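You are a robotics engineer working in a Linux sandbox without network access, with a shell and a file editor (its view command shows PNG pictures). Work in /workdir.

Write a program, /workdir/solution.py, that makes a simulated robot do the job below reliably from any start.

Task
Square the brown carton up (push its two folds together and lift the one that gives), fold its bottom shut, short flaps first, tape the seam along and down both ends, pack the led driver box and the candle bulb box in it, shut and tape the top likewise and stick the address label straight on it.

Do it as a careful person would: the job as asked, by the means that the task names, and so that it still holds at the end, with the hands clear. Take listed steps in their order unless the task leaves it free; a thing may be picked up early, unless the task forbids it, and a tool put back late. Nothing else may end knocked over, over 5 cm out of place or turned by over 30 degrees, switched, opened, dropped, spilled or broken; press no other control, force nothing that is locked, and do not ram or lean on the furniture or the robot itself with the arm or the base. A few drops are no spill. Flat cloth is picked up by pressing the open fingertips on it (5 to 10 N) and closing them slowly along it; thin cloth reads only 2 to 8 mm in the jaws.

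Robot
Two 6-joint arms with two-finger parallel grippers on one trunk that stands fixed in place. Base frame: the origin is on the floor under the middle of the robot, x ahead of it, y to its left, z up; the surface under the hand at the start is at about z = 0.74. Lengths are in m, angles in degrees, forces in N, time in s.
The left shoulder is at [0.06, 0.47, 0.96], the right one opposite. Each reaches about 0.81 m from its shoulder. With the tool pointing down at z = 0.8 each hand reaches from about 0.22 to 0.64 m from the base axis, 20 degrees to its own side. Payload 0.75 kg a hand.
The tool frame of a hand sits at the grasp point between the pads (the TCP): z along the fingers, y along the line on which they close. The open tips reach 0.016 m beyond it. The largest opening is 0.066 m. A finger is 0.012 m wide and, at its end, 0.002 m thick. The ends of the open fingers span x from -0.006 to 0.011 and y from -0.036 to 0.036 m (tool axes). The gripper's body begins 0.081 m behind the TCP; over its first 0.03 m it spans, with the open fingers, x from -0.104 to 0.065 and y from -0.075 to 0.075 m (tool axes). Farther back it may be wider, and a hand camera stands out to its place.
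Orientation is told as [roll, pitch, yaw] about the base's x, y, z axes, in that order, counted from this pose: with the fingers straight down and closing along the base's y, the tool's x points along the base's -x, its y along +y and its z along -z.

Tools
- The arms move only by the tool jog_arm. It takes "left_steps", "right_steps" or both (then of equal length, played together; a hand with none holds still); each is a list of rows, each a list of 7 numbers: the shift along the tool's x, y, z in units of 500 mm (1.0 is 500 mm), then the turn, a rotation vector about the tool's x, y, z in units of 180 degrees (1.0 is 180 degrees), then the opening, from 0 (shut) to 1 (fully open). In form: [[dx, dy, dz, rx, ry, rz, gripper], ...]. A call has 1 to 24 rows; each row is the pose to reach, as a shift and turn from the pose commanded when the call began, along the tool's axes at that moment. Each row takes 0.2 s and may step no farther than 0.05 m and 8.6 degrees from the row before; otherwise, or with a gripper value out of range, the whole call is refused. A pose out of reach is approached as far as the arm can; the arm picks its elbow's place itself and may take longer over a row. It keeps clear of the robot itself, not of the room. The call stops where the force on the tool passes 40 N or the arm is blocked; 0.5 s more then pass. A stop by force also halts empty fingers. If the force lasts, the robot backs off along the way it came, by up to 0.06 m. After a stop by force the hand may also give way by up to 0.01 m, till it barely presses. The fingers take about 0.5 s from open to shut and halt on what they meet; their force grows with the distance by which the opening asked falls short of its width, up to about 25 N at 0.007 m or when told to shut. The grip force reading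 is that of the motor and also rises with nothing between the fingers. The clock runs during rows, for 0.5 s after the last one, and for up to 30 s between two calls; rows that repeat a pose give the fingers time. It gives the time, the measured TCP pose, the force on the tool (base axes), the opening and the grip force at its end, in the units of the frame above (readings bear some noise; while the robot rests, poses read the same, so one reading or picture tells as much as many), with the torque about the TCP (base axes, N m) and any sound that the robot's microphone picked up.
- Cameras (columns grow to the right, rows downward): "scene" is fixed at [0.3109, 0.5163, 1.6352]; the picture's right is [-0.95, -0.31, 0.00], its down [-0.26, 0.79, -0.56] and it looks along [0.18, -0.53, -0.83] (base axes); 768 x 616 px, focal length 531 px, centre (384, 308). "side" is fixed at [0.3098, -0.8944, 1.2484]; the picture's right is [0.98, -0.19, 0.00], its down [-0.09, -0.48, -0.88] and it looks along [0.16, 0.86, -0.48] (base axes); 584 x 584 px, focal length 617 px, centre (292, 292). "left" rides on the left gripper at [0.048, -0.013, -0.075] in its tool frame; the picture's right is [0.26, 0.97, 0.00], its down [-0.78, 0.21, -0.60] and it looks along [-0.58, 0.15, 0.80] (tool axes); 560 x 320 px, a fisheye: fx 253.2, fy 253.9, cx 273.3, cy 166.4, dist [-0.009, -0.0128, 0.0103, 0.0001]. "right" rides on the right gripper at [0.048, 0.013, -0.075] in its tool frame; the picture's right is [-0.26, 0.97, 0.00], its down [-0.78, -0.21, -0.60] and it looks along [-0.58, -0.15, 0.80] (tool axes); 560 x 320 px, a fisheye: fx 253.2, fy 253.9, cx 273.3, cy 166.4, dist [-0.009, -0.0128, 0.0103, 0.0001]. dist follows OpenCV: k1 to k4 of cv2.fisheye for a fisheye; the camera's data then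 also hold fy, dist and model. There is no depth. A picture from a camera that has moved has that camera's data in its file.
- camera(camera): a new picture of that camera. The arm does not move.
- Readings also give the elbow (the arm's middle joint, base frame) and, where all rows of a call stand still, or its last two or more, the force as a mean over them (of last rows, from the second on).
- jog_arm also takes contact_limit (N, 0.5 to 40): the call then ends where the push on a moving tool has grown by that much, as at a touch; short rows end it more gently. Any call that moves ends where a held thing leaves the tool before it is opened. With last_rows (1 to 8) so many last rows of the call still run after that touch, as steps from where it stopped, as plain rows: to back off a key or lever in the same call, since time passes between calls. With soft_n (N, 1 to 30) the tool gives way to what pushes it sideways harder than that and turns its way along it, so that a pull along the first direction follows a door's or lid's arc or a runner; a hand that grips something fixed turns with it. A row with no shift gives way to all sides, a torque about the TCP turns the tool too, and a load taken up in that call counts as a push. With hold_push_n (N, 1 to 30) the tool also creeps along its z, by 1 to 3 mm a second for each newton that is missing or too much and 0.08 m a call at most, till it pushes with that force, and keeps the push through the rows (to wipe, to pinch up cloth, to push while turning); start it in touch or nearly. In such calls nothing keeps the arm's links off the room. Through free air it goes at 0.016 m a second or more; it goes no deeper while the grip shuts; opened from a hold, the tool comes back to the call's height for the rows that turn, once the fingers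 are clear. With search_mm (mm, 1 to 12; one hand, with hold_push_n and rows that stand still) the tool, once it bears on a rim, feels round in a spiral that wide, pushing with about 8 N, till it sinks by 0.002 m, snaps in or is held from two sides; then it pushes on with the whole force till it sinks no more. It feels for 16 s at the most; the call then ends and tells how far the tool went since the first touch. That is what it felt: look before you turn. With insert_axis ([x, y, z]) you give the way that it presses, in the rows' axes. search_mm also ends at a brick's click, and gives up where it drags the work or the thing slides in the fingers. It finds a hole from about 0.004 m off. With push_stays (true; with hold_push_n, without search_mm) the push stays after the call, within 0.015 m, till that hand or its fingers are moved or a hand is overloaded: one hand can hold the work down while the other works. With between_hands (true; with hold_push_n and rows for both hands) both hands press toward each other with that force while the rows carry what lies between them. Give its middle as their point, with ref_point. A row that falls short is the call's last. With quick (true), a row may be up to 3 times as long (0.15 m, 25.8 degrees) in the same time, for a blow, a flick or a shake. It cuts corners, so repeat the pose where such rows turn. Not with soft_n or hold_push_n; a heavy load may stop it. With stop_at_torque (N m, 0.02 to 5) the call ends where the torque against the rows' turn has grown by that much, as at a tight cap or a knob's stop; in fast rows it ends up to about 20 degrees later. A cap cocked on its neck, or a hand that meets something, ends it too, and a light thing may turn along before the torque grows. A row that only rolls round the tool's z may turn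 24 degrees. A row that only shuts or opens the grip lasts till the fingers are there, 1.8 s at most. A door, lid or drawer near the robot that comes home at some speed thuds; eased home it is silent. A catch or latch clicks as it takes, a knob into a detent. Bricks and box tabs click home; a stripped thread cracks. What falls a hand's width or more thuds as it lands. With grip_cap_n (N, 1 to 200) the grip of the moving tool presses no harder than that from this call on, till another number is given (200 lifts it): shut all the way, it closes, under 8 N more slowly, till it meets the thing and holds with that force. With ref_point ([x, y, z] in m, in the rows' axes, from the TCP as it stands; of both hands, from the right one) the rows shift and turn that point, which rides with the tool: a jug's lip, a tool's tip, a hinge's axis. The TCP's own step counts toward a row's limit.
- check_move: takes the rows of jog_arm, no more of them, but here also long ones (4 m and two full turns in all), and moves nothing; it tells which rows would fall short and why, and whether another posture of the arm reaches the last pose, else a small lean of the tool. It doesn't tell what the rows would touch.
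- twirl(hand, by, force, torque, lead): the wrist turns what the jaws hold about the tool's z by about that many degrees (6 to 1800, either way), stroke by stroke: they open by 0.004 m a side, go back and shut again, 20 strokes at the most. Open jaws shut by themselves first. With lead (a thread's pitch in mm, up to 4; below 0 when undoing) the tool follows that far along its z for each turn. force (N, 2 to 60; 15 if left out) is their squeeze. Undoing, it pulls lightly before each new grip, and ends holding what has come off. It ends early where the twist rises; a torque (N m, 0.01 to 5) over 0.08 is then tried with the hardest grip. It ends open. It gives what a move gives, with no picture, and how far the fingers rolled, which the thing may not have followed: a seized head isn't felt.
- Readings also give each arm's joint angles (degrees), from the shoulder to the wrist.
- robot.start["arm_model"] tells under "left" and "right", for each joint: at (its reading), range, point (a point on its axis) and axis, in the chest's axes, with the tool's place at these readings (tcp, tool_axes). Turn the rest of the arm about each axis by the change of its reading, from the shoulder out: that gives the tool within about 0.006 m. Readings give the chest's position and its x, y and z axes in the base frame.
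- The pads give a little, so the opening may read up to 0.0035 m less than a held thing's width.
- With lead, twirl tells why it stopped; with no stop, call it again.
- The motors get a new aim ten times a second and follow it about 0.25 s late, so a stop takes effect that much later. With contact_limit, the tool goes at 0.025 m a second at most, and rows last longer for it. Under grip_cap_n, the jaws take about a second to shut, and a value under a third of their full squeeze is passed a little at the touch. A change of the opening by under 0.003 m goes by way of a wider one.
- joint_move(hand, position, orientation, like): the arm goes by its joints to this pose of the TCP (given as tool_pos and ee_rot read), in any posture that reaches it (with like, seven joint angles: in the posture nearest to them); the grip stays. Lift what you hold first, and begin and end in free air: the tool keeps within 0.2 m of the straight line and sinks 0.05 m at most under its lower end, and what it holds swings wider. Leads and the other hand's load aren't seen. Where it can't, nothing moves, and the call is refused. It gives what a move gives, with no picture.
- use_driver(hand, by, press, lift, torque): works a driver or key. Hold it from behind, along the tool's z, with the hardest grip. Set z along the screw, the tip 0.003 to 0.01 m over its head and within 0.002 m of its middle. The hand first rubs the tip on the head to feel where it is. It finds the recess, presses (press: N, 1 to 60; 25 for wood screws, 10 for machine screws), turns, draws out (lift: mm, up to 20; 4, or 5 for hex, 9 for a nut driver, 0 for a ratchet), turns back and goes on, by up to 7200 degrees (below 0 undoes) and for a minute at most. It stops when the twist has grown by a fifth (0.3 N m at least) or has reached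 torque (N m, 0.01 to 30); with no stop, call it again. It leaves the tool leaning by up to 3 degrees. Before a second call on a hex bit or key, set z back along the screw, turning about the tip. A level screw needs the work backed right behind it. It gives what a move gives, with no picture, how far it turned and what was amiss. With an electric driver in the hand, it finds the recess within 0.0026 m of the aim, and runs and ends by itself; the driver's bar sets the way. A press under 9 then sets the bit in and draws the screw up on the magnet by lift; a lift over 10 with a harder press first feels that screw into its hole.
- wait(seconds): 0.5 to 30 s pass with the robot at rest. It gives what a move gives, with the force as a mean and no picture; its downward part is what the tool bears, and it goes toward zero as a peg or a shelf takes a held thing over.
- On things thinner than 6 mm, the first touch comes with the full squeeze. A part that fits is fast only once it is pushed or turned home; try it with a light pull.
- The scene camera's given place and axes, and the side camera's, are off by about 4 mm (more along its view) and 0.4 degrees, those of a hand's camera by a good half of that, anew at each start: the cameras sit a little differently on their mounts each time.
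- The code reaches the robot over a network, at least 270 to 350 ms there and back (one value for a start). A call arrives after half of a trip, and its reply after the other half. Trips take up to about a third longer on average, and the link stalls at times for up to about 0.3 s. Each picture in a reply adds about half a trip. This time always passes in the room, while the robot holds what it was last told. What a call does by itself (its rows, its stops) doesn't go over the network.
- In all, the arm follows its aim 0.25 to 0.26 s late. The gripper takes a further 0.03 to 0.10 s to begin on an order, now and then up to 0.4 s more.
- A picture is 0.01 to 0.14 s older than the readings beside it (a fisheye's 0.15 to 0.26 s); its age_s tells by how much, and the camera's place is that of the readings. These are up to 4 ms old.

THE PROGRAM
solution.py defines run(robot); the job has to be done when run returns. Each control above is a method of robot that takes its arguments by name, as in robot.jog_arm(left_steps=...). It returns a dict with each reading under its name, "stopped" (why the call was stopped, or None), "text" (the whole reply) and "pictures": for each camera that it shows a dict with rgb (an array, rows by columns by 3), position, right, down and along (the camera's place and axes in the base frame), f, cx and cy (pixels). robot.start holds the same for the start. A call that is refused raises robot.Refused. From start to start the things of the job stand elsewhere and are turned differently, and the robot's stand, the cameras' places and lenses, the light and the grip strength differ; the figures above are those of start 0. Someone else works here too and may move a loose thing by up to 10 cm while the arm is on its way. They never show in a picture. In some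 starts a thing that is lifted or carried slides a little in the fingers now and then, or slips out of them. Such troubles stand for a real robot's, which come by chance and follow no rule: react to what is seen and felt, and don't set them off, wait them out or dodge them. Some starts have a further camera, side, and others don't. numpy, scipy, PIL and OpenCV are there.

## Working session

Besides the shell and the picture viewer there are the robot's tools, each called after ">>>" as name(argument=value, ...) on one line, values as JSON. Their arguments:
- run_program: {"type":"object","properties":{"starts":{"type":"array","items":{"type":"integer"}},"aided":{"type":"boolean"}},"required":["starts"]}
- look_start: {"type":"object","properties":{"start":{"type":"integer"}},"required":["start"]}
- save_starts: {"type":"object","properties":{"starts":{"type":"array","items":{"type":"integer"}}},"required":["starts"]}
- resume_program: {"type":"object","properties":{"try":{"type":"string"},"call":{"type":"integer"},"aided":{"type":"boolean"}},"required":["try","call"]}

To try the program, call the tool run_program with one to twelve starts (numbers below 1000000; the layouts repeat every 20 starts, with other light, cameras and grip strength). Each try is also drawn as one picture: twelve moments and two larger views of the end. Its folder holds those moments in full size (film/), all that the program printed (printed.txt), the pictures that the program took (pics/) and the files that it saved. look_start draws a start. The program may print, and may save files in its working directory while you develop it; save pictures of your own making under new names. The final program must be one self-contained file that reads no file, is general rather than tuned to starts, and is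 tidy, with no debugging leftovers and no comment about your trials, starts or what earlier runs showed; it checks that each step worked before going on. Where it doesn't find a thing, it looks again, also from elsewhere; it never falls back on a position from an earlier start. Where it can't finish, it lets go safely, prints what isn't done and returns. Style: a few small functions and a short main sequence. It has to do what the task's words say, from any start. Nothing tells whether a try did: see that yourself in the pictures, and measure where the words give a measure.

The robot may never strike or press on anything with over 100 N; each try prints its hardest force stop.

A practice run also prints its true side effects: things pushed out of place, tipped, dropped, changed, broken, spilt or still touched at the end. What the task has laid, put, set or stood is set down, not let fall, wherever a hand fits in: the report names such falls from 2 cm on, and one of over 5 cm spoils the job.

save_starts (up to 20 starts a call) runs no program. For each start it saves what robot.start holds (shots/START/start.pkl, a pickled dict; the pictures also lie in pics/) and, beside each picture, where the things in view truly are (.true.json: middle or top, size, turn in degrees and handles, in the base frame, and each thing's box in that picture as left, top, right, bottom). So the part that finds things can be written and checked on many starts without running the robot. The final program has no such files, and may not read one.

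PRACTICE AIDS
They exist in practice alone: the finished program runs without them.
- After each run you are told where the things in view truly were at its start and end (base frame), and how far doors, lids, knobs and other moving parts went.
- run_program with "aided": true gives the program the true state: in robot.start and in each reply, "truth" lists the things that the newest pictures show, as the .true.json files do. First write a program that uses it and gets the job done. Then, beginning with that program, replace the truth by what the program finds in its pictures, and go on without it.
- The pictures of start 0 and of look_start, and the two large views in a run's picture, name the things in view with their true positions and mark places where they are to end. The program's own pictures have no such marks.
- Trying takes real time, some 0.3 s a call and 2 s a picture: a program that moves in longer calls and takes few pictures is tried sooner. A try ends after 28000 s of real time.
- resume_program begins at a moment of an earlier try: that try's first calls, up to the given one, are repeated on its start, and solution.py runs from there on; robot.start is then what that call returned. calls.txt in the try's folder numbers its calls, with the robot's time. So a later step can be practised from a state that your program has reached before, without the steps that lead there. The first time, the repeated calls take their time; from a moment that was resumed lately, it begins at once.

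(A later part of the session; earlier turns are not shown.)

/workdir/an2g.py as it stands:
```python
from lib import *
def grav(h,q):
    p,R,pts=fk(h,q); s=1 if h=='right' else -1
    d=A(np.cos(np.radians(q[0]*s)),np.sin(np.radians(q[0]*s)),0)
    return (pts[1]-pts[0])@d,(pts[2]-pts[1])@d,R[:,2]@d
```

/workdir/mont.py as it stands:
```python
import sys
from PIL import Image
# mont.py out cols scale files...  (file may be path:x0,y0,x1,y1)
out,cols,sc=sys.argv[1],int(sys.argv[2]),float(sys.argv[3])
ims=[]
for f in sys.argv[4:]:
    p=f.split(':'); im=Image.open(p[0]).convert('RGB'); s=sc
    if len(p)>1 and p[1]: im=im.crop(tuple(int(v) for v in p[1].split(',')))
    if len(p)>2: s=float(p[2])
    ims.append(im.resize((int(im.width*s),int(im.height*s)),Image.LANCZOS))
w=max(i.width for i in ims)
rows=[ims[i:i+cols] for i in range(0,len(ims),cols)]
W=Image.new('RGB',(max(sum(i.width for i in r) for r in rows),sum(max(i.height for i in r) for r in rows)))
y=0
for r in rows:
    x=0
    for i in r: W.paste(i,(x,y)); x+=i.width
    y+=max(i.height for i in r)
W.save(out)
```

View /workdir/v/a.png

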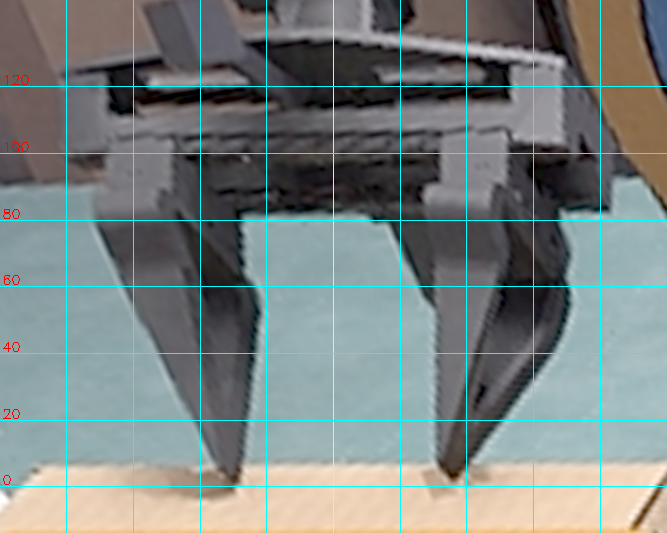

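```bash
cd /workdir && for r in 032 033 037 038 039; do echo == $r; cut -c1-200 runs/${r}_start10/log.txt | grep -v '^\[ *[0-9.-]* *[0-9.-]* ' | head -22; done; head -c 600 runs/037_start10/calls.txt; tail -3 runs/037_start10/calls.txt | cut -c1-300
```

```text
== 032
[59] ready L[436 219 746] e[6 -1 3] F[0 1 0] R[439 -88 818] e[-1 3 1] F[-5 -4 3] c[436 116 742] y-89 t0 lw37 rw37
[60] up L[438 221 746] e[7 1 3] F[1 1 -1] R[434 28 883] e[-4 3 3] F[-7 -9 1] c[436 116 746] y-89 t1 lw92 rw92
[61] pressed L[438 221 746] e[7 1 3] F[0 1 -4] R[436 29 878] e[-2 4 3] F[-2 -4 15] c[436 116 743] y-89 t1 lw93 rw93
[62] left off L[429 310 944] e[0 0 2] F[-1 0 -4] R[436 29 878] e[-2 4 3] F[-3 -4 16] c[436 116 742] y-89 t0 lw93 rw93
[64] left on L[434 146 888] e[-1 0 1] F[-3 2 19] R[436 29 878] e[-2 4 2] F[-1 -3 14] c[436 116 742] y-89 t0 lw93 rw93
[66] right off L[434 145 889] e[-1 -1 1] F[-2 1 19] R[440 -78 925] e[1 -2 -1] F[8 6 -1] c[436 116 742] y-89 t0 lw92 rw92
[67] 110 L[433 198 876] e[-1 4 -3] F[5 -4 6] R[439 -78 924] e[0 -3 -1] F[8 6 -1] c[436 116 742] y-89 t0 lw115 rw115
[68] 130 L[433 239 850] e[-1 3 -5] F[9 -6 0] R[439 -78 925] e[0 -3 0] F[7 6 -1] c[436 116 744] y-89 t1 lw134 rw134
[69] 150 L[431 271 812] e[-2 4 -6] F[2 -1 3] R[438 -78 925] e[-1 -3 0] F[7 5 -2] c[438 109 819] y-88 t50 lw128 rw128
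[70] 170 L[431 288 768] e[-1 4 -4] F[3 -1 4] R[438 -78 926] e[-1 -3 0] F[7 3 -2] c[428 90 822] y-95 t53 lw127 rw127
[71] 150 L[433 269 816] e[0 1 -2] F[0 1 -5] R[438 -78 926] e[-1 -3 1] F[5 4 -2] c[428 83 819] y-95 t51 lw109 rw109
[72] 130 L[433 237 854] e[-1 1 0] F[-2 0 -3] R[438 -78 926] e[-1 -3 1] F[5 3 0] c[426 57 788] y-95 t28 lw107 rw107
[73] 110 L[434 196 878] e[-1 2 -1] F[-8 6 2] R[438 -78 927] e[-2 -3 1] F[5 3 -1] c[422 44 753] y-97 t7 lw107 rw107
[74] 90 L[432 144 889] e[-3 -2 2] F[-9 7 4] R[438 -78 927] e[-2 -3 2] F[4 3 -1] c[423 44 742] y-100 t0 lw91 rw91
[75] off L[435 145 919] e[0 -1 1] F[1 -1 -5] R[438 -78 927] e[-1 -3 2] F[4 1 -1] c[423 44 742] y-100 t0 lw83 rw83
[76] L[437 144 925] e[1 -2 8] F[4 -2 -2] R[437 -78 929] e[-2 -3 4] F[2 1 -1] c[423 44 742] y-100 t0 lw83 rw83
== 033
[[ 0.0984  0.9852  0.1405]
 [ 0.5651 -0.1715  0.807 ]
 [ 0.8192  0.     -0.5736]]
{'left': array([14.9707, 25.6625, 98.3698, 61.9558, 67.5876, 63.2394]), 'right': array([ 31.1534,  14.4274, 117.1225,  83.3011,  38.4752,  65.1436])}
[81] held L[449 146 815] e[9 7 2] F[-7 16 5] R[410 -70 815] e[7 -4 2] F[-7 -17 3] c[429 48 742] y-100 t0 lw83 rw83
[82] lifted L[434 138 895] e[4 4 0] F[9 8 -6] R[434 -77 898] e[4 -3 3] F[-7 -13 3] c[431 39 825] y-90 t1 lw83 rw83
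[83] rolled L[432 135 895] e[2 1 0] F[6 6 -7] R[434 -75 897] e[4 -1 2] F[7 -5 -6] c[362 32 899] y-91 t90 lw90 rw90
{'left': array([ 18.0112,  39.5226, 109.9876, 105.6516,  80.9739, 119.2468]), 'right': array([ 25.9798,  41.783 , 104.3238, 112.0231,  75.8607, 121.1283])}
[84] down L[433 136 862] e[2 2 1] F[-6 11 3] R[435 -75 865] e[5 -1 4] F[-5 -11 5] c[363 31 867] y-91 t90 lw90 rw90
[86] free L[431 190 981] e[1 0 0] F[0 -1 -4] R[429 -130 982] e[-1 0 1] F[2 0 -4] c[362 32 861] y-91 t90 lw89 rw89
== 037
 [ 0.0173  0.9051 -0.4248]
 [-0.1392 -0.4185 -0.8975]]
[88] ready L[443 209 959] e[3 -1 3] F[6 -2 -2] R[435 -149 958] e[2 2 2] F[3 2 -2] c[362 32 861] y-91 t90 lw89 rw89
{'left': array([25.5412,  9.4115, 99.4424, 23.7252, 55.6167, 11.9131]), 'right': array([33.6609, 13.262 , 94.0078, 20.0758, 53.4856, 23.5995])}
[89] 90 L[439 128 910] e[3 6 0] F[-7 9 3] R[436 -67 912] e[4 -4 2] F[-5 -8 3] c[366 33 861] y-91 t90 bt4 ft2 lb91 lw89 rb84 rw89
[90] deep L[437 133 889] e[1 3 0] F[-5 5 3] R[434 -69 896] e[1 1 7] F[-1 0 8] c[364 33 861] y-91 t90 bt2 fb-5 ft3 lb127 lw89 rb110 rw89
[91] pinch L[437 132 890] e[2 2 0] F[-8 9 -1] R[437 -72 895] e[5 -2 5] F[-5 -7 1] c[364 33 862] y-91 t90 bt2 fb-5 lb172 lw90 rb172 rw90
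0.0055 0.0043
[94] out L[437 163 988] e[-1 2 0] F[8 -6 2] R[433 -103 986] e[0 -1 -2] F[8 7 1] c[358 35 861] y-92 t90 bt1 fb-1 ft1 lb96 lw88 rb96 rw88
[96] ready L[527 27 962] e[2 0 0] F[18 -11 2] R[331 34 962] e[-4 0 1] F[1 0 3] c[358 35 861] y-92 t90 bt1 fb-1 ft1 lb96 lw88 rb96 rw88
[97] to30 L[484 37 960] e[5 8 -3] F[17 -6 3] R[378 35 964] e[-3 2 1] F[-11 -6 3] c[359 29 861] y-83 t90 bb24 fb24 lb96 lw87 rb96 rw87
[98] to60 L[469 53 947] e[8 7 3] F[12 -6 6] R[384 24 947] e[-14 9 3] F[2 7 4] c[356 28 861] y-83 t90 bb44 fb42 ft3 lb96 lw90 rb96 rw90
[99] to90 L[477 81 924] e[15 11 4] F[10 -2 11] R[373 6 919] e[-25 14 -1] F[-6 2 11] c[368 30 861] y-79 t90 bb76 bt6 fb27 ft-2 lb96 lw87 rb96 rw87
== 038
[98] pinched L[386 282 1037] e[-2 2 -1] F[4 -3 0] R[356 40 943] e[-2 1 -3] F[3 3 0] c[355 35 862] y-91 t90 ft1 lb96 lw87 rb96 rw87
[100] turned L[385 282 1038] e[-3 2 -1] F[4 -1 -1] R[416 -142 951] e[1 0 2] F[-11 -8 -3] c[422 -142 872] y0 t92 fb-2 ft1 lb96 lw87 rb96 rw87
[102] free L[385 283 1038] e[-3 2 -1] F[3 -2 -1] R[416 -141 1022] e[2 1 2] F[-9 -8 -4] c[424 -146 861] y2 t90 bt1 fb-1 ft1 lb96 lw87 rb96 rw87
[104] ready L[420 21 965] e[-2 0 -1] F[0 1 3] R[427 -167 964] e[-1 2 -2] F[1 -1 3] c[424 -146 861] y2 t90 bt1 fb-1 ft1 lb96 lw87 rb96 rw87
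[105] to30 L[431 -19 963] e[7 6 1] F[-7 12 2] R[433 -129 963] e[6 -7 0] F[-7 -8 2] c[430 -146 861] y1 t90 bb24 bt1 fb23 ft1 lb96 lw87 rb96 rw87
[106] to60 L[431 -43 945] e[7 5 0] F[-5 9 5] R[432 -106 945] e[6 -6 0] F[-5 -7 5] c[430 -146 861] y1 t90 bb56 bt1 fb54 ft1 lb96 lw87 rb96 rw87
[107] to90 L[424 -59 917] e[0 0 -1] F[-6 6 7] R[427 -89 915] e[2 0 -3] F[-5 -3 7] c[430 -145 861] y1 t90 bb90 bt2 fb90 lb96 lw87 rb96 rw87
[108] off L[420 76 1024] e[1 0 -2] F[7 -6 -2] R[428 -226 1025] e[-2 -2 -1] F[0 0 -3] c[430 -145 861] y1 t90 bb46 bt2 fb46 lb96 lw87 rb96 rw87
== 039
[114] held L[369 -72 916] e[-3 1 -3] F[2 -7 27] R[431 -327 1081] e[1 -3 4] F[2 0 -1] c[429 -145 861] y1 t90 bb90 bt2 fb90 ft2 lb96 lw87 rb96 rw87
  >> 118 right hand out of reach, approached as far as the arm can: row 4 (row 4: the arm can't take that pose from this posture; short by 0.004 m and 1.0 degrees)
0.0218
     gun pivot 43.4 pry -0.0 tcp in gun [-0.0561 -0.0154  0.0127] roller [ 0.5112 -0.0453  1.0032]
[122] above L[369 -72 916] e[-3 1 -3] F[1 -1 26] R[468 -61 1186] e[-17 4 20] F[-9 -7 -11] c[429 -145 861] y1 t90 bb90 bt2 fb90 ft2 lb96 lw88 rb96 rw88
1 1.3 s joint_move
2 3.0 s joint_move
3 4.2 s jog_arm
4 5.6 s jog_arm
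5 8.5 s jog_arm
6 9.5 s jog_arm
7 10.8 s jog_arm
8 13.4 s jog_arm
9 18.5 s jog_arm
10 20.0 s jog_arm
11 22.4 s jog_arm
12 23.8 s jog_arm
13 25.2 s jog_arm
14 26.2 s jog_arm
15 27.5 s jog_arm
16 30.2 s jog_arm
17 32.8 s jog_arm
18 34.4 s jog_arm
19 37.6 s jog_arm
20 39.7 s jog_arm
21 41.1 s jog_arm
22 44.5 s jog_arm
23 46.2 s jog_arm
24 47.6 s jog_arm
25 50.8 s jog_arm
26 52.5 s jog_arm
27 53.9 s jog_arm
28 56.1 s jog_arm
29 57.6 s jog_arm
30 61.2 s jog_arm
31 62.4 s jog_arm
32 63.6 s jog_arm
33 65.9 s joint_move
34 68.5 s jo98 219.0 s jog_arm
99 221.2 s jog_arm
100 221.5 s camera
```

```bash
cd /workdir && cat cal2.py; ls runs | head -30 | tr '\n' ' '; for r in runs/0*; do n=$(ls $r/snap_* 2>/dev/null | wc -l); [ $n -gt 0 ] && echo $r $n; done
```

```text
from vis import *
from an2g import grav
def variants(name):
    return name
for run in sys.argv[1:]:
    C=pickle.load(open(f'runs/{run}/C.pkl','rb'))
    for h in ('left','right'):
        S=[c for c in C if c[0]==h and c[8]<0.3]
        Q=[ik(h,*c[5],flip=c[6][4]<0) for c in S]; cams=[Cam(c[13]) for c in S]
        mp=np.mean([c[5][1].T@(c[3]-c[5][0]) for c in S],0); mR=Rot.from_matrix([c[5][1].T@c[4] for c in S]).mean().as_matrix()
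        print(run,h,len(S),'mount',mp)
        def pose(x,i,use):
            q=Q[i]; g=grav(h,q); dq=x[:6].copy()
            p,R,_=fk(h,q+dq)
            if 'tool' in use: p=p+R@x[6:9]*1e-3; R=R@Rot.from_rotvec(np.radians(x[9:12])).as_matrix()
            if 'base' in use: Rb=Rot.from_rotvec(np.radians(x[15:18])).as_matrix(); sh=A(.06,.47 if h=='left' else -.47,.96); p=sh+Rb@(p-sh)+x[12:15]*1e-3; R=Rb@R
            if 'tcprot' in use: R=Rot.from_rotvec(np.radians(x[18:21])).as_matrix()@R
            if 'grav' in use: R=Rot.from_rotvec(np.radians(x[21])*np.cross(R[:,2],-Z)).as_matrix()@R; p=p+Z*1e-3*(x[22]*(g[0]+g[1]-0.4))
            if 'shift' in use: p=p+x[12:15]*1e-3
            return p,R
        for use in (('j',),('j','tool'),('j','tool','base'),('tcprot','shift'),('tcprot','shift','tool'),('tcprot','shift','tool','grav'),('j','tcprot','shift','tool','grav')):
            def res(x):
                r=[]
                if 'j' not in use: x=np.r_[np.zeros(6),x[6:]]
                for i,c in enumerate(S):
                    p,R=pose(x,i,use); cam=cams[i]; cam.p=p+R@mp; cam.R=R@mR
                    r.append(((cam.proj(c[10])-c[11])*c[12]).sum(1))
                return np.concatenate(r)
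            x=least_squares(lambda x:np.r_[res(x),0.3*x],np.zeros(23),loss='soft_l1').x
            ep=[];er=[]
            for i,c in enumerate(S):
                p,R=pose(x,i,use); Rt=c[2]@mR.T; pt=c[1]-Rt@mp
                ep.append((pt-p)*1000); er.append(np.degrees(Rot.from_matrix(Rt@R.T).as_rotvec()))
            print('  ',use,'px %.2f'%np.median(abs(res(x))),'mm',np.round(np.std(ep,0),1),'deg',np.round(np.std(er,0),2),[round(float(v),1) for v in x if abs(v)>1e-3])
002_start4 003_start11 004_start12 005_start12 005_start4 006_start10 006_start11 007_start10 008_start10 009_start10 010_start10 011_start10 012_start10 013_start10 014_start10 015_start10 016_start10 017_start10 018_start10 019_start10 020_start10 021_start10 022_start10 023_start10 024_start10 025_start10 026_start10 027_start10 028_start10 029_start10 runs/017_start10 3
runs/018_start10 2
runs/020_start10 3
runs/021_start10 3
runs/022_start10 3
```

```bash
cd /workdir && python3 mont.py v/a.png 5 0.45 $(for s in $(seq 0 19); do echo shots/$s/pics/000_scene.png; done)
```

```text
(no output)
```

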